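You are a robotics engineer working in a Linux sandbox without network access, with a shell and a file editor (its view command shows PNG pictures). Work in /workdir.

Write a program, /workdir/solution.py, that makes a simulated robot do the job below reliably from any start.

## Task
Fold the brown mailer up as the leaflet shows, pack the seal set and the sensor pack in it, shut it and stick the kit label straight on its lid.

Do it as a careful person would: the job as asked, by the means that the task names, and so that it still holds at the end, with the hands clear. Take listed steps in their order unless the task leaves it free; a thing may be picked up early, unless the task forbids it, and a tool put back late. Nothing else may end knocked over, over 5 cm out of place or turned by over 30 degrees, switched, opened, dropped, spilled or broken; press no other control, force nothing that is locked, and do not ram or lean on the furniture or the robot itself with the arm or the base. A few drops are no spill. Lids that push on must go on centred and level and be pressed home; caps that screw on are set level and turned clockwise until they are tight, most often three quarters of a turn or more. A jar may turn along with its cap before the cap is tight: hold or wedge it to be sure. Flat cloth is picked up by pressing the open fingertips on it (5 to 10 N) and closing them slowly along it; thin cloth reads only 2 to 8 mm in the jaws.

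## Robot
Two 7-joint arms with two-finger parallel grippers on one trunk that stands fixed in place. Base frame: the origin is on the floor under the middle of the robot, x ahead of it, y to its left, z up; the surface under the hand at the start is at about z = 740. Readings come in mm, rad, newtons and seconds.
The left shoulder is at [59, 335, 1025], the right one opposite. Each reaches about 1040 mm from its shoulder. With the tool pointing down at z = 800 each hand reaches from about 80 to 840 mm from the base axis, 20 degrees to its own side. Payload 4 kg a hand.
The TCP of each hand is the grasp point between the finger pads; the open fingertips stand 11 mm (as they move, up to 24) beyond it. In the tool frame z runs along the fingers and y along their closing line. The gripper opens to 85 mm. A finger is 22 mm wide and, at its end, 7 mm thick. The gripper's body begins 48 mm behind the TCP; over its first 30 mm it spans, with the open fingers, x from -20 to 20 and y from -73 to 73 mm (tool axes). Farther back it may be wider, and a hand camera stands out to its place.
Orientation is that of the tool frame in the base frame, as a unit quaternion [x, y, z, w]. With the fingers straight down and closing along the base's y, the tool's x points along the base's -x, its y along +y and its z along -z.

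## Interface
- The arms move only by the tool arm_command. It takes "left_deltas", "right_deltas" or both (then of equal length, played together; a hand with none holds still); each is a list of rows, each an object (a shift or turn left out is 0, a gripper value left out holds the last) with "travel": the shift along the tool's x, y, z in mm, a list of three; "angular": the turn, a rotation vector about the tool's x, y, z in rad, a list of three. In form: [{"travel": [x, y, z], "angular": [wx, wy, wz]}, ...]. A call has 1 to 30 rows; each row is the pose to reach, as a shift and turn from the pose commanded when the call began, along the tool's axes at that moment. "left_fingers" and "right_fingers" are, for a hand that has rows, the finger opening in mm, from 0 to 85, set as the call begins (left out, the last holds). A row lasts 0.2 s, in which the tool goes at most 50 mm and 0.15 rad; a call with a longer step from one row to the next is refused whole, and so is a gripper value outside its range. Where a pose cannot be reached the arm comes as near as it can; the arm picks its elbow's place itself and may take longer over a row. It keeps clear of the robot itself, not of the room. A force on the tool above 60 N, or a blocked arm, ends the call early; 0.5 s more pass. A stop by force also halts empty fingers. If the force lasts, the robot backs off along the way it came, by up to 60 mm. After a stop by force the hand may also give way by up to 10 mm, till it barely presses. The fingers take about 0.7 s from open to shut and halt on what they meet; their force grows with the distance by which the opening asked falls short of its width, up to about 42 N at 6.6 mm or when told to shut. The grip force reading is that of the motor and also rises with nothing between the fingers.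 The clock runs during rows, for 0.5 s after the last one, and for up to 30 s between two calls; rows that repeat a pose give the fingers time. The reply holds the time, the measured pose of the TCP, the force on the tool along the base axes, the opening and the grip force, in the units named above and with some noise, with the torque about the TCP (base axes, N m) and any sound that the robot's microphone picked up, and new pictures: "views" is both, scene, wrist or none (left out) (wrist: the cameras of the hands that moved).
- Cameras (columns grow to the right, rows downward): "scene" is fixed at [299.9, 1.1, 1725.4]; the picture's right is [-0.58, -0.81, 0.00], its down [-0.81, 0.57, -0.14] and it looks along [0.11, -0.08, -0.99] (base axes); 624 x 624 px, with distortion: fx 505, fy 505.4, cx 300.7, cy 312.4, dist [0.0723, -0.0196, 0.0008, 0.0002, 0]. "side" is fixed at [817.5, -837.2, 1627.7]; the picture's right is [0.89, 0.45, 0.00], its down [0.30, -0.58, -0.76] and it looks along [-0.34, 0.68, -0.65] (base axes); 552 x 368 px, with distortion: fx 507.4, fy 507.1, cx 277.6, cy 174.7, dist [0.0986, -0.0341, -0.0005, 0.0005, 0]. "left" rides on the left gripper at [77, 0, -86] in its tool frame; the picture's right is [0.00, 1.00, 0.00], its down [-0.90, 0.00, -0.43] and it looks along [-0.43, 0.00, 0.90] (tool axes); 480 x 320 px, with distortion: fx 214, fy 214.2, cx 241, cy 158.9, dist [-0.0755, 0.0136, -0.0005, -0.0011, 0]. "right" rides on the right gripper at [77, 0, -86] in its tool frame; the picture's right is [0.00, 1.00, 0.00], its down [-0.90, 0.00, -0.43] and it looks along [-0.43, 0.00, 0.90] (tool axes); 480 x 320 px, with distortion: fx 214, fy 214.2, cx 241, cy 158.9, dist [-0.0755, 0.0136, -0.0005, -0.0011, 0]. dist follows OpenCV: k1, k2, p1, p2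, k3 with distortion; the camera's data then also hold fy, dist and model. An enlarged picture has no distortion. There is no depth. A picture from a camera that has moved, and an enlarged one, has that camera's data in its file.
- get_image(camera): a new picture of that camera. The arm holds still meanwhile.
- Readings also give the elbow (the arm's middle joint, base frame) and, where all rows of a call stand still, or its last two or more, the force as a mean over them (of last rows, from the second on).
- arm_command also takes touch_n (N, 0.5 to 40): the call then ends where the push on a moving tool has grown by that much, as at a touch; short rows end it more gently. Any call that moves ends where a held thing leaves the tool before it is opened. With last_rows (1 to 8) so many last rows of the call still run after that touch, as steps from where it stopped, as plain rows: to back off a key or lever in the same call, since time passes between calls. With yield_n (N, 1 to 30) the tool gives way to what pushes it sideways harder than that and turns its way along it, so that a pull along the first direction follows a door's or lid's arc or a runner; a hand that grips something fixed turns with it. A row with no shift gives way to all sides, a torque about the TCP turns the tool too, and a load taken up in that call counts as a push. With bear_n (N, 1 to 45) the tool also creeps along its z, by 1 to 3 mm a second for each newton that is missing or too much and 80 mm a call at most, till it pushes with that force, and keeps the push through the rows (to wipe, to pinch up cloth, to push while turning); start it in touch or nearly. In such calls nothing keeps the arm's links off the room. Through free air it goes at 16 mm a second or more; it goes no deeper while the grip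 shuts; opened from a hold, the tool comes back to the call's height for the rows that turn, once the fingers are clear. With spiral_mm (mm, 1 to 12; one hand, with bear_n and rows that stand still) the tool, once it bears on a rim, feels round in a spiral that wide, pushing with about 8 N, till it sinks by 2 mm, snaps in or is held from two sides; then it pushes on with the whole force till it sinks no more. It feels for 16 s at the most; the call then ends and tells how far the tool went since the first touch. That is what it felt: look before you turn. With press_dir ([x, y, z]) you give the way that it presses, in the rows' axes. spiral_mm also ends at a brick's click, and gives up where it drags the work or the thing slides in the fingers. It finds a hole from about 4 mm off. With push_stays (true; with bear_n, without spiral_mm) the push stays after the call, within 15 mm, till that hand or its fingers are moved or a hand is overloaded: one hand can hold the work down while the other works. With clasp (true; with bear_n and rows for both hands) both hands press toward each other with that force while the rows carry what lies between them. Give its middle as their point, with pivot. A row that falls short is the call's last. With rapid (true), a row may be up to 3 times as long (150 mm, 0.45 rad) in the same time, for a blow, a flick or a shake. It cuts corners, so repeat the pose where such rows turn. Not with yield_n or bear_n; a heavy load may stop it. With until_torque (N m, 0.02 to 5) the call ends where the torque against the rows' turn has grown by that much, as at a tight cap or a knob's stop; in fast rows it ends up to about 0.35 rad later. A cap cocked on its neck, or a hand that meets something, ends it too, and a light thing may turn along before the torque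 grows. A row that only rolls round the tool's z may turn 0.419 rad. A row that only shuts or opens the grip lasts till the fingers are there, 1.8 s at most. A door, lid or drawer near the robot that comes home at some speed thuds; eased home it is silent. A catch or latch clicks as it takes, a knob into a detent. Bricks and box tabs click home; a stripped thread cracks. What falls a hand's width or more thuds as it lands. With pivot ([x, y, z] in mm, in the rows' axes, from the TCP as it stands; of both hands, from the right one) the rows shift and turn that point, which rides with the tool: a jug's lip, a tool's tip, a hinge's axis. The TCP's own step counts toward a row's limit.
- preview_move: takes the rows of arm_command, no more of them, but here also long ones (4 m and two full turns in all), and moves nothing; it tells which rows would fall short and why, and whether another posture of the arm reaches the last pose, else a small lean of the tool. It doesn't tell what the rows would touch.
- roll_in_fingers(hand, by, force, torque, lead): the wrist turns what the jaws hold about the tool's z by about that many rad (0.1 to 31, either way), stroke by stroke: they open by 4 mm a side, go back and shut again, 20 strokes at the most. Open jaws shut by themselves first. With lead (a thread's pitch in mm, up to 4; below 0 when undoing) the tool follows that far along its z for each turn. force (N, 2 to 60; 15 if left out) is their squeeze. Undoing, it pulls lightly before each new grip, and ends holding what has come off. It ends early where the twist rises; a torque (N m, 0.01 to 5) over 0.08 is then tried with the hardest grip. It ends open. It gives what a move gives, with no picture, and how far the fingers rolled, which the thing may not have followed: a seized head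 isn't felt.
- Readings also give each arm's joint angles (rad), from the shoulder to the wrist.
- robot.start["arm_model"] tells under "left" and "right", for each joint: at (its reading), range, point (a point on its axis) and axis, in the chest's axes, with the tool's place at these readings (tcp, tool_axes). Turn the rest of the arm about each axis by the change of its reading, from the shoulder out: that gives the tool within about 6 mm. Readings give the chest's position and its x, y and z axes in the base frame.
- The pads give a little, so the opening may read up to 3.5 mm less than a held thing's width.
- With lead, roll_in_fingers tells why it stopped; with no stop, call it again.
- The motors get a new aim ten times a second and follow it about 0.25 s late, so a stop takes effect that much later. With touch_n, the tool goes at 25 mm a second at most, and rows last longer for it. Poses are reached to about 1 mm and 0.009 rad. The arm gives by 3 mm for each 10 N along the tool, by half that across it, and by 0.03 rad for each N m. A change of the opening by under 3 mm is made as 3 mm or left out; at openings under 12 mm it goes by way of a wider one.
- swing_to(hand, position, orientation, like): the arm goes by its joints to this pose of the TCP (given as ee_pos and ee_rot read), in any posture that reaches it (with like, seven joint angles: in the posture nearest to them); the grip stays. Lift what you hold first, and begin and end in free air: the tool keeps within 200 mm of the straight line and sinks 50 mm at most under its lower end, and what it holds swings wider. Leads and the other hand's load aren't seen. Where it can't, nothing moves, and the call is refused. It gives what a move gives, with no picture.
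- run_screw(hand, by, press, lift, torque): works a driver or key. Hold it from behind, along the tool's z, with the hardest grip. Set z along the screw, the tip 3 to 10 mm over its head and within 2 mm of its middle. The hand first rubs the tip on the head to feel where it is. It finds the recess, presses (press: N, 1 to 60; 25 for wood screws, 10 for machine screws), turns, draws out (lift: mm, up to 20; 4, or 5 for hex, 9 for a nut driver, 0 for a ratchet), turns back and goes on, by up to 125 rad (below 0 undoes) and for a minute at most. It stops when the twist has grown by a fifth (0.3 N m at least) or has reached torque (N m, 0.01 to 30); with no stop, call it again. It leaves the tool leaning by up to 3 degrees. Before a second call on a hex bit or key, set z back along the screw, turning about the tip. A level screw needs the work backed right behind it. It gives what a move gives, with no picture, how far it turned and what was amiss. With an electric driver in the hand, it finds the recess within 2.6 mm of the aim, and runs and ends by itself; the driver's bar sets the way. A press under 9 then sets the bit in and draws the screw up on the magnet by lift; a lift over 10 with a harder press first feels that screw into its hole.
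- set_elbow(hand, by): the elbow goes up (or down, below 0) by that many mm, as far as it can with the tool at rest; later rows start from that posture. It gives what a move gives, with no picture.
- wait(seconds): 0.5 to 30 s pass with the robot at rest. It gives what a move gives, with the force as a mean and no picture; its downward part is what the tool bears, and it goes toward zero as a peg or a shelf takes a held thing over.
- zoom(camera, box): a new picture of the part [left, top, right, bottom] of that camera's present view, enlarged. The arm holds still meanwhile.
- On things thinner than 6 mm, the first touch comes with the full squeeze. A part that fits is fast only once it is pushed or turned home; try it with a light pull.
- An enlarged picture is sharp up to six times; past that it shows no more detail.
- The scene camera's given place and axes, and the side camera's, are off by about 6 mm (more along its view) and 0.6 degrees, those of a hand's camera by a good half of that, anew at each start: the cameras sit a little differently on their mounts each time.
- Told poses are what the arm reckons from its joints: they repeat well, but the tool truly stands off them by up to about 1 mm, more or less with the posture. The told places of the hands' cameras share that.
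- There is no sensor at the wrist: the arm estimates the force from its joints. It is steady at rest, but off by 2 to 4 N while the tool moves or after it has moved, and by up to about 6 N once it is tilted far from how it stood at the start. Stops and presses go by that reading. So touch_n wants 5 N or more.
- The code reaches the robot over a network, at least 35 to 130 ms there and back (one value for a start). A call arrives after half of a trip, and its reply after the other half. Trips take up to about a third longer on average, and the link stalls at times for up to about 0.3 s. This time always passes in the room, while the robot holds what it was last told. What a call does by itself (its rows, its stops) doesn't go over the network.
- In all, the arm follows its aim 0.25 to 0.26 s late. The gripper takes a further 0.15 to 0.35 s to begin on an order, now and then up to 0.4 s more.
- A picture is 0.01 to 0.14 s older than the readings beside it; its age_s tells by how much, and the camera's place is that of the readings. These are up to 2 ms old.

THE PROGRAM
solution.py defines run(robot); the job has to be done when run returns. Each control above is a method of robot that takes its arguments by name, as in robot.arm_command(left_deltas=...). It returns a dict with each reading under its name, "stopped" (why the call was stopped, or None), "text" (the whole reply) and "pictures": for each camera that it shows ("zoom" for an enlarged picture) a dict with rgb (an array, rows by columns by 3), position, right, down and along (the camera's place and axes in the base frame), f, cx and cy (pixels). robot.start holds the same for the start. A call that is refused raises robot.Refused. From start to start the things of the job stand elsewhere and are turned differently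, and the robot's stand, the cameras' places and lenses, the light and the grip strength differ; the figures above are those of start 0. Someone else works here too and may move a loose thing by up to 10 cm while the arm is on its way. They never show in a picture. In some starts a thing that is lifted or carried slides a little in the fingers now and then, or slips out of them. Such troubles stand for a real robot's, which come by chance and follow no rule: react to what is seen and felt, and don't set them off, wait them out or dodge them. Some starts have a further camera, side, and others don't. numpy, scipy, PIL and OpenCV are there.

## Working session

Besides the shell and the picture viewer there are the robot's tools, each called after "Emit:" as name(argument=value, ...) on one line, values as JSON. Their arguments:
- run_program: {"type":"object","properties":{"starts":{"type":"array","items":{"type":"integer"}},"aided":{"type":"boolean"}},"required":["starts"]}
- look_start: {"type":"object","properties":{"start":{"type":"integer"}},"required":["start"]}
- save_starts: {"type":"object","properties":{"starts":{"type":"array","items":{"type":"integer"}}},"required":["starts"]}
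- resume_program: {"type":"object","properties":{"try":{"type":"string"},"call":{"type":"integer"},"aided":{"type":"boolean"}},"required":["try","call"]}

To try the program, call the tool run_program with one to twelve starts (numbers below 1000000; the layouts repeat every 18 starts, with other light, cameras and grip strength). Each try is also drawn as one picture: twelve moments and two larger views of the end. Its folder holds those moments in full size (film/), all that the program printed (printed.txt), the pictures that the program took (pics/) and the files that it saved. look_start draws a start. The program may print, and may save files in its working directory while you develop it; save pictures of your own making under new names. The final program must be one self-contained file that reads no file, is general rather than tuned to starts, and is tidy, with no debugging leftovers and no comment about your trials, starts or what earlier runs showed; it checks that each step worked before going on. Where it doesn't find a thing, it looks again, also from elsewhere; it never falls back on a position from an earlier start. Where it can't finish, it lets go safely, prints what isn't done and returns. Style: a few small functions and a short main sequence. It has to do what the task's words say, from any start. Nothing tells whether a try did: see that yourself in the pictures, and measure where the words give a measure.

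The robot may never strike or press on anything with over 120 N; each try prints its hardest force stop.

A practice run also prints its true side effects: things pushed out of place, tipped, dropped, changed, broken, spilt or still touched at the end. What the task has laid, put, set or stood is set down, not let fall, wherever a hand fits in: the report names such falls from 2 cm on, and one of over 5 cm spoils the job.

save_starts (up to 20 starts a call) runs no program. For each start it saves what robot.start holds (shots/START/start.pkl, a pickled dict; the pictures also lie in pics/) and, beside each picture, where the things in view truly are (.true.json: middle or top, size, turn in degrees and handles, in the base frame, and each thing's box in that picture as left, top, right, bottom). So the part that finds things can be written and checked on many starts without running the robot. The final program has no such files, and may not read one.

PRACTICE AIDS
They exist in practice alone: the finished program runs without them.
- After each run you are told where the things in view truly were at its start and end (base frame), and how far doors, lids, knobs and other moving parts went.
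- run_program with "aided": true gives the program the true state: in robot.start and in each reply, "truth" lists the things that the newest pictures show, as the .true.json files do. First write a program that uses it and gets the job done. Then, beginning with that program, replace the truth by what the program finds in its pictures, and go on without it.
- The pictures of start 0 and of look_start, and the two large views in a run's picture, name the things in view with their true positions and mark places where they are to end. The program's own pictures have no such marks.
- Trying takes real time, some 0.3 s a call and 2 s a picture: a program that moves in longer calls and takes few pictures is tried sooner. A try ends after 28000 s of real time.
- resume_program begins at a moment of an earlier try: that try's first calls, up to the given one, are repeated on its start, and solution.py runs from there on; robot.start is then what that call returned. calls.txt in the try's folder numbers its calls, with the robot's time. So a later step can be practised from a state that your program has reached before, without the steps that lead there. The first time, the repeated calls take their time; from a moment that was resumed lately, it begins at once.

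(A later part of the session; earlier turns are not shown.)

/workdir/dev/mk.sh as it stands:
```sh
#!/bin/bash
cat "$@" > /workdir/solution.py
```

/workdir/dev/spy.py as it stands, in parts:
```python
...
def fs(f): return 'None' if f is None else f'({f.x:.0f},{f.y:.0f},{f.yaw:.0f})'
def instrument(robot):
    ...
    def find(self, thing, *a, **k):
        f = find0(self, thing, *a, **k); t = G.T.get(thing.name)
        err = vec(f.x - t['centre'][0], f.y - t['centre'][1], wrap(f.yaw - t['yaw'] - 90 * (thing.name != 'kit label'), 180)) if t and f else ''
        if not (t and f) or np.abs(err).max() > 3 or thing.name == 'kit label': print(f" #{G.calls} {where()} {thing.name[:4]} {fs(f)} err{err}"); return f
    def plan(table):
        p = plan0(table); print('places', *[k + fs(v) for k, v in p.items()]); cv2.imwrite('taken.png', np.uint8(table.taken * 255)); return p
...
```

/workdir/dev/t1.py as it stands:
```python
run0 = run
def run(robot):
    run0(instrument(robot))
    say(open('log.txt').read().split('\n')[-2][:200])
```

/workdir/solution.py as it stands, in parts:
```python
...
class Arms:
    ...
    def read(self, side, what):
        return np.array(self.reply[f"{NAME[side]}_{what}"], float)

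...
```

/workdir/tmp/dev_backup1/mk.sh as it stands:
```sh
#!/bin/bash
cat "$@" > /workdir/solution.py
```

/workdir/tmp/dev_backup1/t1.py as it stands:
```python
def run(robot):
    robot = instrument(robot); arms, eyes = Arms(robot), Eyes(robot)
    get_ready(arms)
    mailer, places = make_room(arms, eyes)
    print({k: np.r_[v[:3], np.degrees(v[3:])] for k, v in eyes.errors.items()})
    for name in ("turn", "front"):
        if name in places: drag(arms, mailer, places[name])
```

```bash
cd /workdir/dev; cat p/f_walls.py p/g_pack.py
```

```text
# ---------------------------------------------------------------- folding the walls

FRONT, BACK = -1, 1
END = {FRONT: "front", BACK: "back"}


def hold_down(arms, mailer, side, point, tool, opening=0):
    """Pins the mailer to the table with one hand."""
    at = lambda z: mailer.frame.pose(point + (z + lowest(tool, opening)) * UP, tool, opening)
    arms.move({side: [at(110), at(30)]}, fingers={side: opening})
    mailer.look()
    arms.move({side: [at(30), at(CARD + 0.5)]}, step=10)
    arms.bear(side, 30)


def hold_side(arms, mailer, side):
    hold_down(arms, mailer, side, side * 168 * U, attitude(side, 90, 16), 75)


def withdraw(arms, mailer, *sides):
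    arms.rise(110, *sides)
    park(arms, mailer.frame, *sides)


def lift_edge(arms, box, side, tool, opening, edge, outward, length, bite, angle):
    """Bites into a flat panel's edge with one fingertip and swings it up about its crease."""
    at = lambda point: box.pose(point, tool, opening, outward)
    edge = edge + (7 * abs(tool[2, 1]) - 2) * UP
    arms.move({side: [at(edge + 10 * outward + 70 * UP), at(edge + 10 * outward + 5 * UP)]}, fingers={side: opening})
    arms.move({side: [at(edge + 9 * outward), at(edge - bite * outward)]}, step=3)
    felt = (box.local(arms.tip(side, box.axes @ outward)) - edge) @ outward
    hinge = edge + (felt - length) * outward
    clear = arc(hinge, outward, length + 22, angle - 8)
    angles = np.r_[steps(0, 400 / length, 100 / length), steps(600 / length, angle, 4)]
    arms.move({side: [at(arc(hinge, outward, length - 0.75 * bite, a)) for a in angles]})
    arms.move({side: [at(clear), at(clear + 25 * UP)]})


def fold_front(arms, mailer):
    """Folds the front wall far over, so that it springs back upright."""
    hold_down(arms, mailer, LEFT, vec(5, 24, 0), attitude(LEFT, 0, 25, 10))
    if mailer.folds.get("front", 0) < 15:
        arms.move({RIGHT: mailer.frame.pose(vec(70, -100, 110), attitude(RIGHT, 90))})
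        lift_edge(arms, mailer.frame, RIGHT, attitude(RIGHT, 90, 0, -8), 44, vec(25, -107.6, 0), -V, 56, 15, 56)
        mailer.expect(25, "front")
    box, hinge = mailer.look(), vec(50, -51.5, CARD / 2)
    at = lambda point: box.pose(point, attitude(RIGHT, 90, 10, -25), 0, -V)
    over = [at(arc(hinge, -V, np.interp(a, (20, 90), (48, 44)), a)) for a in steps(20, 170, 7)]
    arms.move({RIGHT: [at(vec(50, -128, 85)), at(vec(50, -122, 7))]}, fingers={RIGHT: 0})
    arms.move({RIGHT: [at(vec(50, -108, 7))] + over}, step=8)
    arms.move({RIGHT: over[:4:-2] + [at(vec(50, -95, 100))]})
    withdraw(arms, mailer, LEFT, RIGHT)
    mailer.expect(82, "front")
    mailer.expect(-35, "left front ear", "right front ear")
    mailer.look("front", hands=NAME)
    return mailer.folds["front"] > 65


def lift_back(arms, mailer):
    """Lifts the back wall, with the lid and the tuck, a little way by the tuck's edge."""
    box = mailer.frame
    arms.move({RIGHT: box.pose(vec(40, 180, 130), attitude(RIGHT, 90))}, fingers={RIGHT: 60})
    lift_edge(arms, box, RIGHT, attitude(RIGHT, 90, 0, 6), 60, vec(-20, 258, 0), V, 206.5, 10, 90)
    arms.move({RIGHT: box.pose(vec(200, 130, 220), attitude(RIGHT, 90, 15))})
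    mailer.look("back", hands=[RIGHT])
    return mailer.folds["back"] > 15


def fold_back(arms, mailer):
    """Folds the back wall far over, so that it springs back upright."""
    hold_side(arms, mailer, LEFT)
    if mailer.folds.get("back", 0) < 15:
        insist("lift the lid off the table", lift_back, arms, mailer, tries=6)
    box, hinge = mailer.frame, vec(-20, 48.5, CARD / 2)

    def at(angle, radius):
        tool = attitude(RIGHT, 90, 0, np.interp(angle, (35, 95), (0, 25)))
        return box.pose(arc(hinge, V, radius, angle) + np.interp(angle, (100, 150), (10, 0)) * V, tool)
    over = [at(a, np.interp(a, (95, 105, 115, 130), (186, 150, 100, 58))) for a in steps(15, 174, 3)]
    arms.move({RIGHT: [at(60, 240), at(35, 235), at(15, 222)]}, fingers={RIGHT: 0})
    arms.move({RIGHT: over + over[-1:] * 2}, step=15)
    arms.move({RIGHT: over[:14:-2] + [at(65, 240), box.pose(vec(190, 110, 220), attitude(RIGHT, 45, 25))]})
    withdraw(arms, mailer, LEFT)
    park(arms, box, RIGHT)
    mailer.expect(86, "back")
    mailer.expect(10, "lid")
    mailer.expect(-25, "left back ear", "right back ear")
    mailer.look("back", hands=NAME)
    return mailer.folds["back"] > 70


def fold_ear(arms, box, side, end):
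    """Sweeps an ear inward and presses it to its wall, so that it springs back square."""
    def at(u, inside, z=14):
        out = 50 if end == BACK else np.interp(u, (62, 112), (50, 35))
        back = np.interp(inside, (-50, 0), (8, 0)) if end == BACK else np.interp(inside, (-20, 30), (15, 0))
        return box.pose(vec(side * u, end * (51.5 - inside), z), attitude(side, 0, out, back))
    press = lambda inside, lean: box.pose(vec(side * 60, end * (51.5 - inside), 14), attitude(side, 0, 50, -end * lean))
    arms.move({side: [at(180, -46, 120), at(145, -46, 46), at(112, -46)]}, fingers={side: 0})
    arms.move({side: [at(112, 0), at(108, 26), at(85, 32), at(62, 32), press(22, 10), press(13, 15)]}, step=10)
    arms.move({side: [press(24, 8), at(62, 34), at(62, 52 + 6 * end, 20), at(135, 52 + 6 * end, 80), at(180, 52, 120)]})


def fold_ears(arms, mailer, side):
    hold_side(arms, mailer, -side)
    ears = [f"{NAME[side]} {name} ear" for name in END.values()]
    for end, ear in zip(END, ears):
        if mailer.folds[ear] < 60:
            fold_ear(arms, mailer.look(), side, end)
            mailer.expect(87, ear)
    withdraw(arms, mailer, LEFT, RIGHT)
    mailer.look(*ears, hands=NAME)
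    return min(mailer.folds[ear] for ear in ears) >= 60


def square_walls(arms, mailer):
    """Pushes the front and back walls, which folding the ears has bent outward, upright again."""
    hold_side(arms, mailer, RIGHT)
    for end, angle in ((BACK, 82), (FRONT, 90)):
        box, wall = mailer.look(), 65 + 42 / np.tan(np.radians(angle))
        at = lambda u, gap, z: box.pose(vec(-u, end * (wall + gap), z), attitude(LEFT, 0, 40, 10))
        way_in = [at(170, 35, 110), at(130, 35, 60), at(68, 35, 42)]
        arms.move({LEFT: way_in}, fingers={LEFT: 0})
        arms.move({LEFT: at(68, 0, 42)}, step=8)
        arms.move({LEFT: way_in[::-1]})
    withdraw(arms, mailer, LEFT, RIGHT)
    mailer.look("front", "back", hands=NAME)
    return min(mailer.folds["front"], mailer.folds["back"]) > 72


def raise_walls(arms, mailer, places):
    if "turn" in places:
        drag(arms, mailer, places["turn"])
    drag(arms, mailer, places["front"])
    insist("fold the front wall", fold_front, arms, mailer)
    drag(arms, mailer, places["back"])
    insist("fold the back wall", fold_back, arms, mailer)
    drag(arms, mailer, places["sides"])
    for side in (RIGHT, LEFT):
        insist(f"fold the {NAME[side]} ears in", fold_ears, arms, mailer, side)
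    insist("set the walls upright", square_walls, arms, mailer)


# ---------------------------------------------------------------- rolling the sides

def grip_front(arms, mailer, side):
    """Holds the mailer by its front wall."""
    at = lambda u, z: mailer.frame.pose(vec(side * u, -51.5, z), attitude(side, 90, 20))
    arms.move({side: [mailer.frame.pose(vec(side * 150, -80, 130), attitude(side, 90, 20)), at(65, 100)]}, fingers={side: 50})
    mailer.look()
    arms.move({side: [at(65, 100), at(48, 70), at(34, 30)]}, step=15)
    arms.grip(side, 0.5, 6)
    arms.move({side: [at(34, 26)] * 2})


def free_front(arms, box, side):
    tool = attitude(side, 90, 20)
    arms.move({side: [(arms.aim[side][0] + 3 * UP, arms.aim[side][1])] * 4}, fingers={side: 30})
    arms.move({side: [box.pose(vec(side * 50, -55, 75), tool), box.pose(vec(side * 150, -80, 130), tool)]})
    park(arms, box, side)


def beside(box, side, s, z, opening, finger, out, back):
    """Puts the outer finger (1) or the inner one (-1) at s outside the side wall's crease."""
    point = vec(side * (88 + s), -18, z + CARD / 2)
    return box.pose(point, attitude(side, 0, out, back), opening, finger * side * U)


def curl_side(arms, mailer, side):
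    """Raises a flat side by its edge and leaves a bend in each of its creases."""
    box, name = mailer.look(held=True), NAME[side]
    at = lambda s, z, opening=24, back=0: beside(box, side, s, z, opening, 1, 14, back)
    top = lambda a, opening: at(52 + 61.5 * cos(a), max(61.5 * sin(a) - 19, 1.5), opening)
    arms.move({side: box.pose(vec(side * 200, -26, 110), attitude(side, 0, 14))})
    lift_edge(arms, box, side, attitude(side, 0, 8), 44, vec(side * 206.5, -25, 0), side * U, 60, 8, 40)
    arms.move({side: [at(128, 40, 46), at(126, 2, 46)]}, fingers={side: 46})
    arms.move({side: [top(a, 46) for a in steps(15, 75, 5)]}, step=6)
    inward = [at(58 + 44 * cos(a), 44 * sin(a)) for a in steps(80, 105, 5)]
    upward = [at(68 * cos(a), 68 * sin(a), 24, np.interp(a, (50, 100), (0, -18))) for a in steps(45, 120, 5)]
    arms.move({side: [top(75, 24)] * 3 + inward + upward}, fingers={side: 24}, step=6)
    arms.move({side: [at(-10, 88, 24, -18), at(30, 100, 24, -18), at(45, 125, 24, -12)]})
    park(arms, box, side)
    mailer.expect(55, f"{name} outer")
    mailer.expect(25, f"{name} top", f"{name} inner")
    mailer.look(f"{name} outer", hands=[side], held=True)
    return mailer.folds[f"{name} outer"] > 25


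def lock_side(arms, mailer, side):
    """Tips the inner wall over the ears, squeezes it to them and presses its tab into the slot."""
    box = mailer.frame
    push = lambda s, z, out=15, opening=55, back=-17: beside(box, side, s, z, opening, -1, out, back)
    wall = lambda v, z, back, opening: box.pose(vec(side * min(84.6, 93 - opening / 2), v, z), attitude(side, 0, 0, back), opening)
    arms.move({side: [push(85, 125, back=-5), push(85, 72, back=-5)]}, fingers={side: 55})
    arms.move({side: [push(45, 78, back=-12), push(0, 88), push(-25, 80), push(-44, 64), push(-50, 52), push(-50, 38, 0)]}, step=8)
    for opening in (36, 22):
        arms.move({side: [push(1.5 - opening, 30, 0, opening)] * 4}, fingers={side: opening})
    arms.move({side: [wall(-5, 32, -25, 20), wall(22, 30, -40, 20)]}, step=10)
    arms.move({side: [wall(22, 30, -40, 9)] * 5}, fingers={side: 8.5})
    arms.clicked = False
    for z in (20, 10, 4, *steps(0, -15, 2.5)):
        if not arms.move({side: [wall(22, z, -40, 9)] * 2}) or arms.clicked or arms.read(side, "force")[2] > 52:
            break
    arms.move({side: [wall(22, 22, -40, 9)] * 4}, fingers={side: 26})
    arms.move({side: [wall(10, 75, -30, 9), box.pose(vec(side * 150, -20, 130), attitude(side, 0, 6, -15))]})
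    park(arms, box, side)
    return arms.clicked


def roll_side(arms, mailer, side):
    name = NAME[side]
    grip_front(arms, mailer, -side)
    insist(f"raise the {name} side", curl_side, arms, mailer, side)
    insist(f"lock the {name} side", lock_side, arms, mailer, side)
    free_front(arms, mailer.frame, -side)
    mailer.folds.update({f"{name} outer": 90, f"{name} top": 81, f"{name} inner": 98})
    mailer.expect(90, "front", "back")
    mailer.look(hands=NAME)


# ---------------------------------------------------------------- packing

def inside(box, place):
    return bool(np.all(abs(box.local(place.origin)[:2]) < (80, 50)))


def lies_well(arms, mailer, pack):
    """Whether a pack lies square in the mailer, clear of where the lid's wings will come down."""
    box = mailer.frame
    arms.move({LEFT: [box.pose(vec(0, -35, 150), attitude(LEFT, 0, 0, -28))] * 2})
    place = mailer.eyes.find(pack, [mailer.eyes.take("left")], box, 110)
    park(arms, box, LEFT)
    return place is not None and bool(np.all(abs(box.local(place.world(pack.bodies[0]))[:, :2]) < (63, 53)))


def pack_in(arms, mailer, pack, u):
    """Lays a pack in the mailer, u from its middle, with the hand tilted away from the near wall."""
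    place = look_around(arms, mailer.eyes, pack, LEFT)
    within = inside(mailer.look(), place)
    place = pick(arms, mailer.eyes, pack, place, -28, 9 + CARD * within, 14 if within else 25)
    if place is None:
        return False
    tool, tilt = attitude(LEFT, 0, 0, -28), turn(V, -16 * np.sign(u))
    carry = lambda frame, *point: frame.pose(vec(*point), tool, pack.width)
    floor = vec(u, 0, CARD + pack.width / 2 * sin(16))
    put = lambda z, v: mailer.frame.pose(floor + v * V + tilt @ UP * (9 + z), tilt @ tool, pack.width)
    way = [carry(place, 0, 0, 80)] if within else [carry(place, 0, 0, 30), carry(mailer.frame, -190, -10, 30)]
    if arms.move({LEFT: way}, step=22, carrying=True):
        box = mailer.look()
        way = [] if within else [carry(box, -160, -15, 85), carry(box, -60, -15, 85)]
        if arms.move({LEFT: way + [put(66, -8), put(55, -4)]}, step=22, carrying=True):
            arms.move({LEFT: [put(30, -2), put(0, 2)]}, step=5, carrying=True, touch_n=12)
    arms.grip(LEFT, pack.width + 7, 4)
    position, axes = arms.aim[LEFT]
    arms.move({LEFT: [(position + mailer.frame.axes @ tilt @ by, axes) for by in (vec(0, -5, 25), vec(0, -25, 90))]})
    park(arms, mailer.frame, LEFT)
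    mailer.look()
    return lies_well(arms, mailer, pack)
```

```bash
cd /workdir/dev; cat p/h_lid.py p/i_label.py p/z_run.py
```

```text
# ---------------------------------------------------------------- shutting the lid

HINGE = vec(0, 51.5, 58.5)
LID = 99.7


def slope(angle):
    """Toward the front wall and up by an angle."""
    return arc(0, -V, 1, angle)


def corner(tool, toward):
    """From the middle of the shut fingertips to their corner that leads in a direction."""
    return tool @ (np.sign(toward @ tool) * (11, 7, 0))


def astride(box, side, u, up, ahead, opening):
    """Jaws on either side of the raised lid, with the front finger's tip so far ahead of it."""
    point = HINGE + side * u * U + up * slope(85) + ahead * slope(-5)
    return box.pose(point, attitude(side, 90, 58, -5), opening, -V)


def pinch_wing(arms, box, side):
    """Sweeps a wing forward and pinches it flat to the lid, so that it springs back square."""
    at = lambda beyond, up, ahead: astride(box, side, 77 + beyond, up, ahead, 50)
    arms.move({side: [at(85, 100, 25), at(85, 90, -30), at(18, 58, -30)]}, fingers={side: 50})
    arms.move({side: [at(18, 58, 10), at(14, 58, 22), at(0, 58, 28), at(-22, 58, 25)]}, step=10)
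    arms.move({side: [astride(box, side, 52, 57, 2, 3)] * 6}, fingers={side: 0.5})


def free_wing(arms, box, side):
    arms.move({side: [astride(box, side, 55, 60, 58, 70)] * 5}, fingers={side: 70})
    arms.move({side: [astride(box, side, 110, 95, 58, 70), astride(box, side, 160, 130, 58, 70)]})


def bend_tuck(arms, box):
    crease, tool = HINGE + LID * slope(85) + 25 * U, attitude(RIGHT, 0, 45)
    at = lambda a, radius=34: box.pose(crease + radius * slope(85 - a) - corner(tool, slope(-5 - a)), tool)
    arms.move({RIGHT: [box.pose(vec(130, 60, 230), tool), box.pose(vec(100, 80, 215), tool), at(-25)]}, fingers={RIGHT: 0})
    arms.move({RIGHT: [at(a) for a in steps(-25, 120, 10)]}, step=12)
    arms.move({RIGHT: [at(100), at(70, 40), at(45, 50), box.pose(vec(80, 60, 230), tool)]})


def fold_lid(arms, mailer, place):
    """Slides the mailer to a place by its lid, and folds the lid's wings and tuck forward."""
    arms.move({LEFT: astride(mailer.frame, LEFT, 160, 130, 30, 60)}, fingers={LEFT: 60})
    box = mailer.look()
    arms.move({LEFT: [astride(box, LEFT, 160, 130, 30, 60), astride(box, LEFT, 42, 80, 30, 60)]}, step=20)
    arms.move({LEFT: [astride(box, LEFT, 42, 80, 1.5, 3)] * 6}, fingers={LEFT: 0.5})
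    arms.move({LEFT: astride(place, LEFT, 42, 80, 1.5, 3)}, step=8)
    arms.move({RIGHT: astride(place, RIGHT, 160, 130, 30, 60)})
    pinch_wing(arms, place, RIGHT)
    arms.grip(LEFT, 50, 4)
    pinch_wing(arms, place, LEFT)
    free_wing(arms, place, RIGHT)
    bend_tuck(arms, place)
    free_wing(arms, place, LEFT)
    park(arms, place)
    mailer.frame = place
    mailer.expect(103, "left wing", "right wing")
    mailer.expect(56, "tuck")
    mailer.look("left wing", "right wing", "tuck", hands=NAME)
    return min(mailer.folds["left wing"], mailer.folds["right wing"]) > 75 and mailer.folds["tuck"] > 30


def shut_lid(arms, mailer):
    """The right hand lowers the lid by its hinge while the left steers the tuck in behind the front wall."""
    def clamp(lid, behind=0, above=0):
        lean = 12.3 + 0.93 * lid
        return box.pose(vec(-6, 49.5 + 3.8 * sin(lean) + behind, 51 + above), attitude(RIGHT, 90, 20, lean), 60, V)

    def tuck(lid, bend, radius, gap=0, lean=-17):
        tool, normal = attitude(LEFT, 0, 22, lean), slope(lid - bend + 90)
        point = HINGE + LID * slope(lid) + radius * slope(lid - bend) + (CARD / 2 + gap) * normal
        return box.pose(point - corner(tool, V - UP), tool)
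    box = mailer.look()
    arms.move({LEFT: [box.pose(vec(-160, 20, 230), attitude(LEFT, 30, 25)), tuck(80, 55, 13, 50, 0)],
               RIGHT: box.pose(vec(190, 110, 170), attitude(RIGHT, 90, 25, 25))}, fingers={LEFT: 0, RIGHT: 60})
    arms.move({LEFT: [tuck(a, 55, 13, np.interp(a, (55, 80), (0, 10)), 0) for a in steps(80, 34, 4)]}, step=10)
    arms.move({RIGHT: [clamp(36, 50, 50), clamp(36, 25, 10)]})
    arms.move({RIGHT: clamp(37)}, step=8)
    arms.move({LEFT: [tuck(40, 50, 13, 10, 0), tuck(40, 50, 36, 10)]})
    arms.move({LEFT: [tuck(41, a, np.interp(a, (60, 120), (36, 33))) for a in steps(50, 123, 8)]}, step=8)
    for lid, bend, radius in ((30, 123, 33), (22, 114, 29)):
        arms.move({RIGHT: [clamp(lid - 3)] * 2, LEFT: tuck(lid, bend, radius)}, step=5)
    arms.move({LEFT: tuck(22, 114, 25, 20)}, step=5)
    for lid in (10, 3, -3):
        arms.move({RIGHT: [clamp(lid)] * 2}, step=5)
    arms.move({LEFT: box.pose(vec(-160, -50, 160), attitude(LEFT, 0, 22)), RIGHT: [clamp(5, 8), clamp(5, 20, 100)]})
    park(arms, box)
    mailer.expect(90, "lid", "tuck")
    mailer.look("lid", hands=NAME)
    return mailer.folds["lid"] > 80


# ---------------------------------------------------------------- the label

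def loose_label(height):
    return Thing("kit label", "white", 0.5, ("table", "card"), slab(rectangle(26, 36, -36), height, height))


def take_label(arms, eyes):
    """Pinches the label's free corner from the side and peels it off. Returns the frame of the grip,
    whose u axis points at the wrist, or None if the label had been moved."""
    label = look_around(arms, eyes, LABEL, RIGHT)
    arms.move({RIGHT: [label.pose(vec(0, -20, 165), attitude(RIGHT))] * 2}, fingers={RIGHT: 30})
    label = eyes.find(LABEL, [eyes.take("right")], label, 130)
    if label is None:
        return None
    grip = label.shifted(vec(14, -23, 0), -np.clip(wrap(label.yaw + 85), 0, 16))
    at = lambda *by: grip.pose(LABEL.top * UP + by, attitude(RIGHT, 0, 82))
    arms.move({RIGHT: [grip.pose(vec(60, -30, 180), attitude(RIGHT, 0, 40)), at(50, -10, 50), at(42, 0, 0)]})
    still = eyes.find(LABEL, [eyes.take("scene", label.world(LABEL.top * UP), 150)], label, 130)
    if still is None or still.distance(label) > 10:
        arms.move({RIGHT: at(50, -10, 100)})
        return None
    arms.move({RIGHT: at(0, 0, 0)}, step=12)
    arms.grip(RIGHT, 0, 6)
    peel = lambda v, z: at(*grip.axes.T @ label.axes @ vec(0, v, z))
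    arms.move({RIGHT: peel(-8, 8)}, step=4, carrying=True)
    arms.move({RIGHT: peel(-50, 40)}, step=8, carrying=True)
    arms.move({RIGHT: peel(-50, 85)}, carrying=True)
    return grip.yaw - label.yaw


def lay_label(arms, mailer, goal, grip):
    """Lays the label's far edge on the lid, pins it there and slides the lower finger out from under it."""
    at = lambda u, z: grip.pose(vec(u, 0, 57 + z), attitude(RIGHT, 0, 65))
    on = lambda u, v, z, opening=0: goal.pose(vec(u, v, 57.5 + v / 40 + z), attitude(LEFT, 90, 0, -1.5), opening)
    arms.move({RIGHT: at(-1, 45), LEFT: on(-107, 0, 80)}, fingers={LEFT: 44}, carrying=True)
    arms.move({RIGHT: [at(-1, 19), at(0, 13)], LEFT: on(-21, 0, 25, 44)}, step=8)
    arms.move({LEFT: [on(-21, 0, 3, 44), on(-21, 0, -7, 44)]}, step=5)
    arms.move({RIGHT: [at(0, 17)] * 5}, fingers={RIGHT: 13})
    arms.move({RIGHT: at(34, 17)}, step=4)
    arms.move({RIGHT: at(170, 110), LEFT: [on(-21, 0, 10, 44)] * 2})
    arms.move({LEFT: [on(-17, 0, 15)] * 3}, fingers={LEFT: 0})
    for u in (-15, 1, 17):
        arms.move({LEFT: [on(u, v, z) for v in (0, 14, 28, -14, -28) for z in (8, 8, -5, -5, -5, 8, 8)]})
    arms.rise(60, LEFT)
    park(arms, mailer.frame)


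def stick_label(arms, mailer):
    """Takes the label, sees how it sits in the fingers and sticks it on square."""
    eyes, skew = mailer.eyes, take_label(arms, mailer.eyes)
    if skew is None:
        return False
    goal = mailer.look().shifted(17 * U)
    grip = goal.shifted(vec(14, -23, 0), skew)
    arms.move({RIGHT: [grip.pose(vec(120, 0, 160), attitude(RIGHT, 0, 82)), grip.pose(110 * UP, attitude(RIGHT, 0, 82))],
               LEFT: goal.pose(vec(-70, 0, 170), attitude(LEFT, -90 * 0, 20))}, step=22, carrying=True)
    held = eyes.find(loose_label(110), [eyes.take("scene", goal.world(110 * UP), 130), eyes.take("left")], goal, 110)
    if held is None:
        arms.grip(RIGHT, 30)
        park(arms, mailer.frame)
        return False
    goal = mailer.look(hands=[LEFT]).shifted(17 * U)
    lay_label(arms, mailer, goal, goal.shifted(held.local(grip.origin), wrap(grip.yaw - held.yaw)))
    box = mailer.look(hands=NAME)
    stuck = eyes.find(loose_label(59), [eyes.take("scene", box.world(59 * UP), 130)], box, 110)
    if stuck is None or not inside(box, stuck) or abs(wrap(stuck.yaw - box.yaw, 180)) > 6:
        raise Failed("the label does not sit straight on the lid")
    return True


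# ---------------------------------------------------------------- the job

def let_go(arms):
    """Opens both hands and lifts them clear."""
    for side in NAME:
        arms.grip(side, min(float(arms.read(side, "grip_width")) + 25, 85))
    arms.rise(130, LEFT, RIGHT)


def do_job(arms, eyes):
    get_ready(arms)
    mailer, places = make_room(arms, eyes)
    raise_walls(arms, mailer, places)
    for side in (LEFT, RIGHT):
        roll_side(arms, mailer, side)
    for pack, u in ((SEAL_SET, -31), (SENSOR_PACK, 34)):
        insist(f"pack the {pack.name}", pack_in, arms, mailer, pack, u)
    insist("fold the lid's flaps", fold_lid, arms, mailer, places["lid"])
    insist("shut the lid", shut_lid, arms, mailer)
    insist("stick the label on", stick_label, arms, mailer)


def run(robot):
    arms = Arms(robot)
    try:
        do_job(arms, Eyes(robot))
    except (Failed, robot.Refused) as trouble:
        print(f"Not done: {trouble}; the steps after it are left undone too.")
        let_go(arms)
```

```bash
cd /workdir/dev; python3 - <<'P'
s=open('spy.py').read()
s=s.replace("""{fs(f)} err{err}"); return f""","""{fs(f)} err{err}")
        return f""")
open('spy.py','w').write(s)
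P
./mk.sh p/*.py spy.py t1.py; python3 -m pyflakes ../solution.py 2>/dev/null | head; python3 -c "import ast;ast.parse(open('/workdir/solution.py').read())"
```

```text
(no output)
```

Emit:
run_program(starts=[0,3], aided=true)

```text
start 0: the program ran to its end; ended at 391 s after 214 calls; force stops 0; side effects: none; picture: runs/051_start0/film.png
truly, at the start (base frame, mm): brown mailer middle [368.0, -28.0, 741.0], turned -108.0 degrees; seal set middle [571.0, 192.0, 748.0], turned -169.0 degrees; brown mailer inside top [371.0, -29.0, 743.0], turned -108.0 degrees; sensor pack middle [469.0, 273.0, 748.0], turned 141.0 degrees; kit label middle [508.0, -305.0, 815.0], turned -79.0 degrees; brown mailer right lid wing middle [488.0, -171.0, 741.0], turned to 0.0 degrees (shut 90.0, open 0.0); label dispenser middle [592.0, -289.0, 797.0], turned -79.0 degrees; brown mailer lid middle [518.0, -78.0, 741.0], turned to -0.0 degrees (shut 90.0, open 0.0); brown mailer tuck flap middle [589.0, -102.0, 741.0], turned to -0.0 degrees (shut 90.0, open 0.0); brown mailer right back ear middle [408.0, -155.0, 741.0], turned to 0.0 degrees (shut 90.0, open 0.0); brown mailer back wall middle [444.0, -53.0, 741.0], turned to -0.0 degrees (shut 90.0, open 0.0); brown mailer left inner wall middle [424.0, 142.0, 741.0], turned to -0.0 degrees (shut 90.0, open 0.0); brown mailer left wall top middle [415.0, 113.0, 741.0], turned to -0.0 degrees (shut 90.0, open 0.0); brown mailer left lid wing middle [549.0, 14.0, 741.0], turned to 0.0 degrees (shut 90.0, open 0.0); brown mailer right outer wall middle [331.0, -139.0, 741.0], turned to -0.0 degrees (shut 90.0, open 0.0); brown mailer left outer wall middle [405.0, 83.0, 741.0], turned to -0.0 degrees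 (shut 90.0, open 0.0)
truly, at the end (base frame, mm): brown mailer middle [426.0, 30.0, 743.0], turned -92.0 degrees; seal set middle [551.0, 343.0, 748.0], turned -180.0 degrees; brown mailer inside top [430.0, 30.0, 745.0], turned -92.0 degrees; sensor pack middle [452.0, 333.0, 748.0], turned -180.0 degrees; kit label middle [508.0, -305.0, 815.0], turned -79.0 degrees; brown mailer right lid wing middle [502.0, -70.0, 845.0], turned to 0.1 degrees (shut 90.0, open 0.0); brown mailer left lid wing middle [510.0, 125.0, 845.0], turned to 0.1 degrees (shut 90.0, open 0.0); brown mailer tuck flap middle [519.0, 27.0, 918.0], turned to 1.2 degrees (shut 90.0, open 0.0); brown mailer right inner wall middle [419.0, -149.0, 744.0], turned to 0.7 degrees (shut 90.0, open 0.0); brown mailer left inner wall middle [433.0, 210.0, 744.0], turned to 0.7 degrees (shut 90.0, open 0.0); label dispenser middle [592.0, -289.0, 797.0], turned -79.0 degrees; brown mailer right front ear middle [382.0, -59.0, 778.0], turned to 74.7 degrees (shut 90.0, open 0.0); brown mailer right back ear middle [462.0, -58.0, 775.0], turned to 84.7 degrees (shut 90.0, open 0.0); brown mailer right wall top middle [420.0, -118.0, 744.0], turned to -0.7 degrees (shut 90.0, open 0.0); brown mailer left back ear middle [469.0, 115.0, 775.0], turned to 87.6 degrees (shut 90.0, open 0.0); brown mailer left wall top middle [432.0, 179.0, 743.0], turned to 0.6 degrees (shut 90.0, open 0.0)
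truly, parts that move: brown mailer right lid wing turns from 90 (shut) to 0 (open) degrees: 0 at the start, 0 to 0.1 on the way, 0.1 at the end; brown mailer lid turns from 90 (shut) to 0 (open) degrees: -0 at the start, -0.2 to 38.5 on the way, 9.5 at the end; brown mailer tuck flap turns from 90 (shut) to 0 (open) degrees: -0 at the start, -0 to 4.7 on the way, 1.2 at the end; brown mailer right back ear turns from 90 (shut) to 0 (open) degrees: 0 at the start, -36.8 to 167.4 on the way, 84.7 at the end; brown mailer back wall turns from 90 (shut) to 0 (open) degrees: -0 at the start, -1.3 to 152.7 on the way, 71.9 at the end; brown mailer left inner wall turns from 90 (shut) to 0 (open) degrees: -0 at the start, -0 to 1.8 on the way, 0.7 at the end; brown mailer left wall top turns from 90 (shut) to 0 (open) degrees: -0 at the start, -0.8 to 1.2 on the way, 0.6 at the end; brown mailer left lid wing turns from 90 (shut) to 0 (open) degrees: 0 at the start, 0 to 0.2 on the way, 0.1 at the end
Not done: could not fold the left ears in; the steps after it are left undone too.

start 3: the program ran to its end; ended at 537 s after 288 calls; force stops 0; side effects: none; picture: runs/051_start3/film.png
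truly, at the start (base frame, mm): brown mailer middle [340.0, -116.0, 741.0], turned -103.0 degrees; seal set middle [569.0, 50.0, 748.0], turned -91.0 degrees; brown mailer inside top [344.0, -117.0, 743.0], turned -103.0 degrees; sensor pack middle [483.0, 130.0, 748.0], turned -122.0 degrees; kit label middle [465.0, -415.0, 815.0], turned -127.0 degrees; brown mailer left inner wall middle [380.0, 59.0, 741.0], turned to -0.0 degrees (shut 90.0, open 0.0); brown mailer left wall top middle [373.0, 29.0, 741.0], turned to -0.0 degrees (shut 90.0, open 0.0); brown mailer left back ear middle [440.0, -29.0, 741.0], turned to 0.0 degrees (shut 90.0, open 0.0); brown mailer left outer wall middle [366.0, -2.0, 741.0], turned to -0.0 degrees (shut 90.0, open 0.0); brown mailer left lid wing middle [517.0, -56.0, 741.0], turned to 0.0 degrees (shut 90.0, open 0.0); label dispenser middle [533.0, -466.0, 797.0], turned -127.0 degrees; brown mailer left front ear middle [287.0, 6.0, 741.0], turned to -0.0 degrees (shut 90.0, open 0.0); brown mailer right lid wing middle [473.0, -247.0, 741.0], turned to 0.0 degrees (shut 90.0, open 0.0); brown mailer right back ear middle [393.0, -239.0, 741.0], turned to 0.0 degrees (shut 90.0, open 0.0); brown mailer back wall middle [418.0, -134.0, 741.0], turned to -0.0 degrees (shut 90.0, open 0.0); brown mailer right inner wall middle [300.0, -292.0, 741.0], turned to -0.0 degrees (shut 90.0, open 0.0)
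truly, at the end (base frame, mm): brown mailer middle [418.0, -1.0, 741.0], turned -92.0 degrees; seal set middle [540.0, 301.0, 748.0], turned -180.0 degrees; brown mailer inside top [422.0, -1.0, 743.0], turned -92.0 degrees; sensor pack middle [538.0, 390.0, 748.0], turned -180.0 degrees; kit label middle [465.0, -415.0, 815.0], turned -127.0 degrees; brown mailer tuck flap middle [454.0, -2.0, 922.0], turned to 0.7 degrees (shut 90.0, open 0.0); brown mailer lid middle [464.0, -3.0, 848.0], turned to 8.5 degrees (shut 90.0, open 0.0); brown mailer left lid wing middle [467.0, 95.0, 848.0], turned to 0.9 degrees (shut 90.0, open 0.0); brown mailer left wall top middle [421.0, 84.0, 799.0], turned to 82.3 degrees (shut 90.0, open 0.0); brown mailer front wall middle [366.0, 1.0, 770.0], turned to 89.8 degrees (shut 90.0, open 0.0); brown mailer left front ear middle [392.0, 85.0, 769.0], turned to 89.4 degrees (shut 90.0, open 0.0); brown mailer left inner wall middle [421.0, 80.0, 772.0], turned to 96.9 degrees (shut 90.0, open 0.0); brown mailer left outer wall middle [421.0, 88.0, 770.0], turned to 89.5 degrees (shut 90.0, open 0.0); brown mailer left back ear middle [450.0, 83.0, 769.0], turned to 89.4 degrees (shut 90.0, open 0.0); brown mailer right lid wing middle [460.0, -100.0, 848.0], turned to 0.1 degrees (shut 90.0, open 0.0); brown mailer back wall middle [470.0, -3.0, 770.0], turned to 88.9 degrees (shut 90.0, open 0.0)
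truly, parts that move: brown mailer left inner wall turns from 90 (shut) to 0 (open) degrees: -0 at the start, -0 to 108.3 on the way, 96.9 at the end; brown mailer left wall top turns from 90 (shut) to 0 (open) degrees: -0 at the start, -0.8 to 92.6 on the way, 82.3 at the end; brown mailer left back ear turns from 90 (shut) to 0 (open) degrees: 0 at the start, -36.1 to 169.6 on the way, 89.4 at the end; brown mailer left outer wall turns from 90 (shut) to 0 (open) degrees: -0 at the start, -3.7 to 89.9 on the way, 89.5 at the end; brown mailer left lid wing turns from 90 (shut) to 0 (open) degrees: 0 at the start, 0 to 1.1 on the way, 0.9 at the end; brown mailer left front ear turns from 90 (shut) to 0 (open) degrees: -0 at the start, -42.5 to 172 on the way, 89.4 at the end; brown mailer right lid wing turns from 90 (shut) to 0 (open) degrees: 0 at the start, 0 to 0.1 on the way, 0.1 at the end; brown mailer right back ear turns from 90 (shut) to 0 (open) degrees: 0 at the start, -36.1 to 163.9 on the way, 84.2 at the end
Not done: could not raise the right side; the steps after it are left undone too.
```

```bash
cd /workdir/runs; cat 051_start0/log.txt; echo; cat 051_start3/log.txt
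```

```text
 #20 make_room:641 kit  (507,-304,-80) err[-0.7  1.1 -0.5]
places turn(388,32,-90) front(410,32,-90) back(392,32,-90) sides(415,32,-90) lid(435,0,-90)
 #71 t131 fold_front:710 (420,32,270) err[ 0.7 -0.5  0.1] front~80 | lfe=-35 rfe=-35
 #92 t169 lift_back:720 (388,33,269) err[ 1.   0.5 -0.1] back~3 | F=80 lid=5 lfe=-35
 #100 t185 lift_back:720 (385,33,268) err[1.1 0.2 0. ] back~30 | F=80 B=22 lid=11 lfe=-35
 #114 t220 fold_back:743 (380,33,267) err[ 0.7 -0.9  0. ] back~86 | lfe=-35 lbe=-21 rbe=-21
 #143 t267 fold_ears:767 (416,34,270) err[ 0.3 -1.5 -0.2] right front ear~62 right back ear~84 | lfe=-33 rfe=75 lbe=-20 rbe=85
 #163 t304 fold_ears:767 (420,32,269) err[ 0.5 -0.6 -0. ] left front ear~-11 left back ear~88 | rfe=75 lbe=88 rbe=85
 #179 t331 fold_ears:767 (422,32,268) err[ 0.3 -0.6  0.3] left front ear~-7 left back ear~88 | lfe=-34 rfe=75 lbe=88 rbe=85
 #195 t358 fold_ears:767 (424,31,268) err[ 0.5 -1.   0.1] left front ear~-10 left back ear~88 | lfe=-33 rfe=75 lbe=88 rbe=85
 #211 t385 fold_ears:767 (425,30,268) err[ 0.4 -0.7 -0.1] left front ear~-8 left back ear~88 | lfe=-32 rfe=75 lbe=88 rbe=85
Not done: could not fold the left ears in; the steps after it are left undone too.

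 #20 make_room:641 kit  (461,-415,-128) err[-3.9  0.  -1.4]
places turn(388,0,-90) front(402,0,-90) back(385,0,-90) sides(415,0,-90) lid(435,0,-90)
 #71 t139 fold_front:710 (415,-0,270) err[ 0.3 -1.  -0.3] front~79 | lfe=-34 rfe=-34
 #92 t178 lift_back:720 (381,0,269) err[ 0.7 -0.2 -0.6] back~3 | F=80 lid=5 lfe=-34
 #101 t196 lift_back:720 (378,0,269) err[ 0.7 -0.8 -0.1] back~30 | F=80 B=22 lid=10 lfe=-34
 #115 t231 fold_back:743 (374,1,268) err[ 0.3 -1.7 -0.2] back~86 | lfe=-34 rfe=-34 lbe=-20 rbe=-20
 #144 t280 fold_ears:767 (415,0,269) err[ 0.6 -1.3 -0.3] right front ear~68 right back ear~80 | lfe=-32 rfe=74 lbe=-20 rbe=84
 #164 t317 fold_ears:767 (417,0,268) err[ 0.6 -0.9 -0.2] left front ear~76 left back ear~86 | lfe=80 rfe=74 lbe=86 rbe=84
 #184 t346 square_walls:782 (417,-0,268) err[ 1.1 -1.1 -0.1] front~80 back~83 | lfe=80 rfe=74 lbe=86 rbe=84
 #203 t382 curl_side:840 (417,0,268) err[ 1.1 -1.8 -0.1] left outer~39 | F=90 B=83 lid=10 lfe=88 rfe=74 lbe=86 rbe=84
   !#213 lock_side:857 heard: click
 #243 t452 curl_side:840 (417,-1,268) err[ 0.5 -0.9 -0.2] right outer~-2 | F=90 B=89 lid=9 lfe=89 rfe=75 lbe=89 rbe=84 lO=90 lT=82 lI=97
 #257 t478 curl_side:840 (417,-1,268) err[ 0.2 -1.3 -0.2] right outer~-1 | F=90 B=89 lid=9 lfe=89 rfe=75 lbe=89 rbe=84 lO=90 lT=82 lI=97
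 #271 t503 curl_side:840 (417,-1,268) err[ 0.2 -0.8 -0.1] right outer~-1 | F=90 B=89 lid=9 lfe=89 rfe=75 lbe=89 rbe=84 lO=90 lT=82 lI=97
 #285 t530 curl_side:840 (417,-1,268) err[ 0.3 -0.7 -0. ] right outer~-1 | F=90 B=89 lid=8 lfe=89 rfe=75 lbe=89 rbe=84 lO=90 lT=82 lI=97
Not done: could not raise the right side; the steps after it are left undone too.
```

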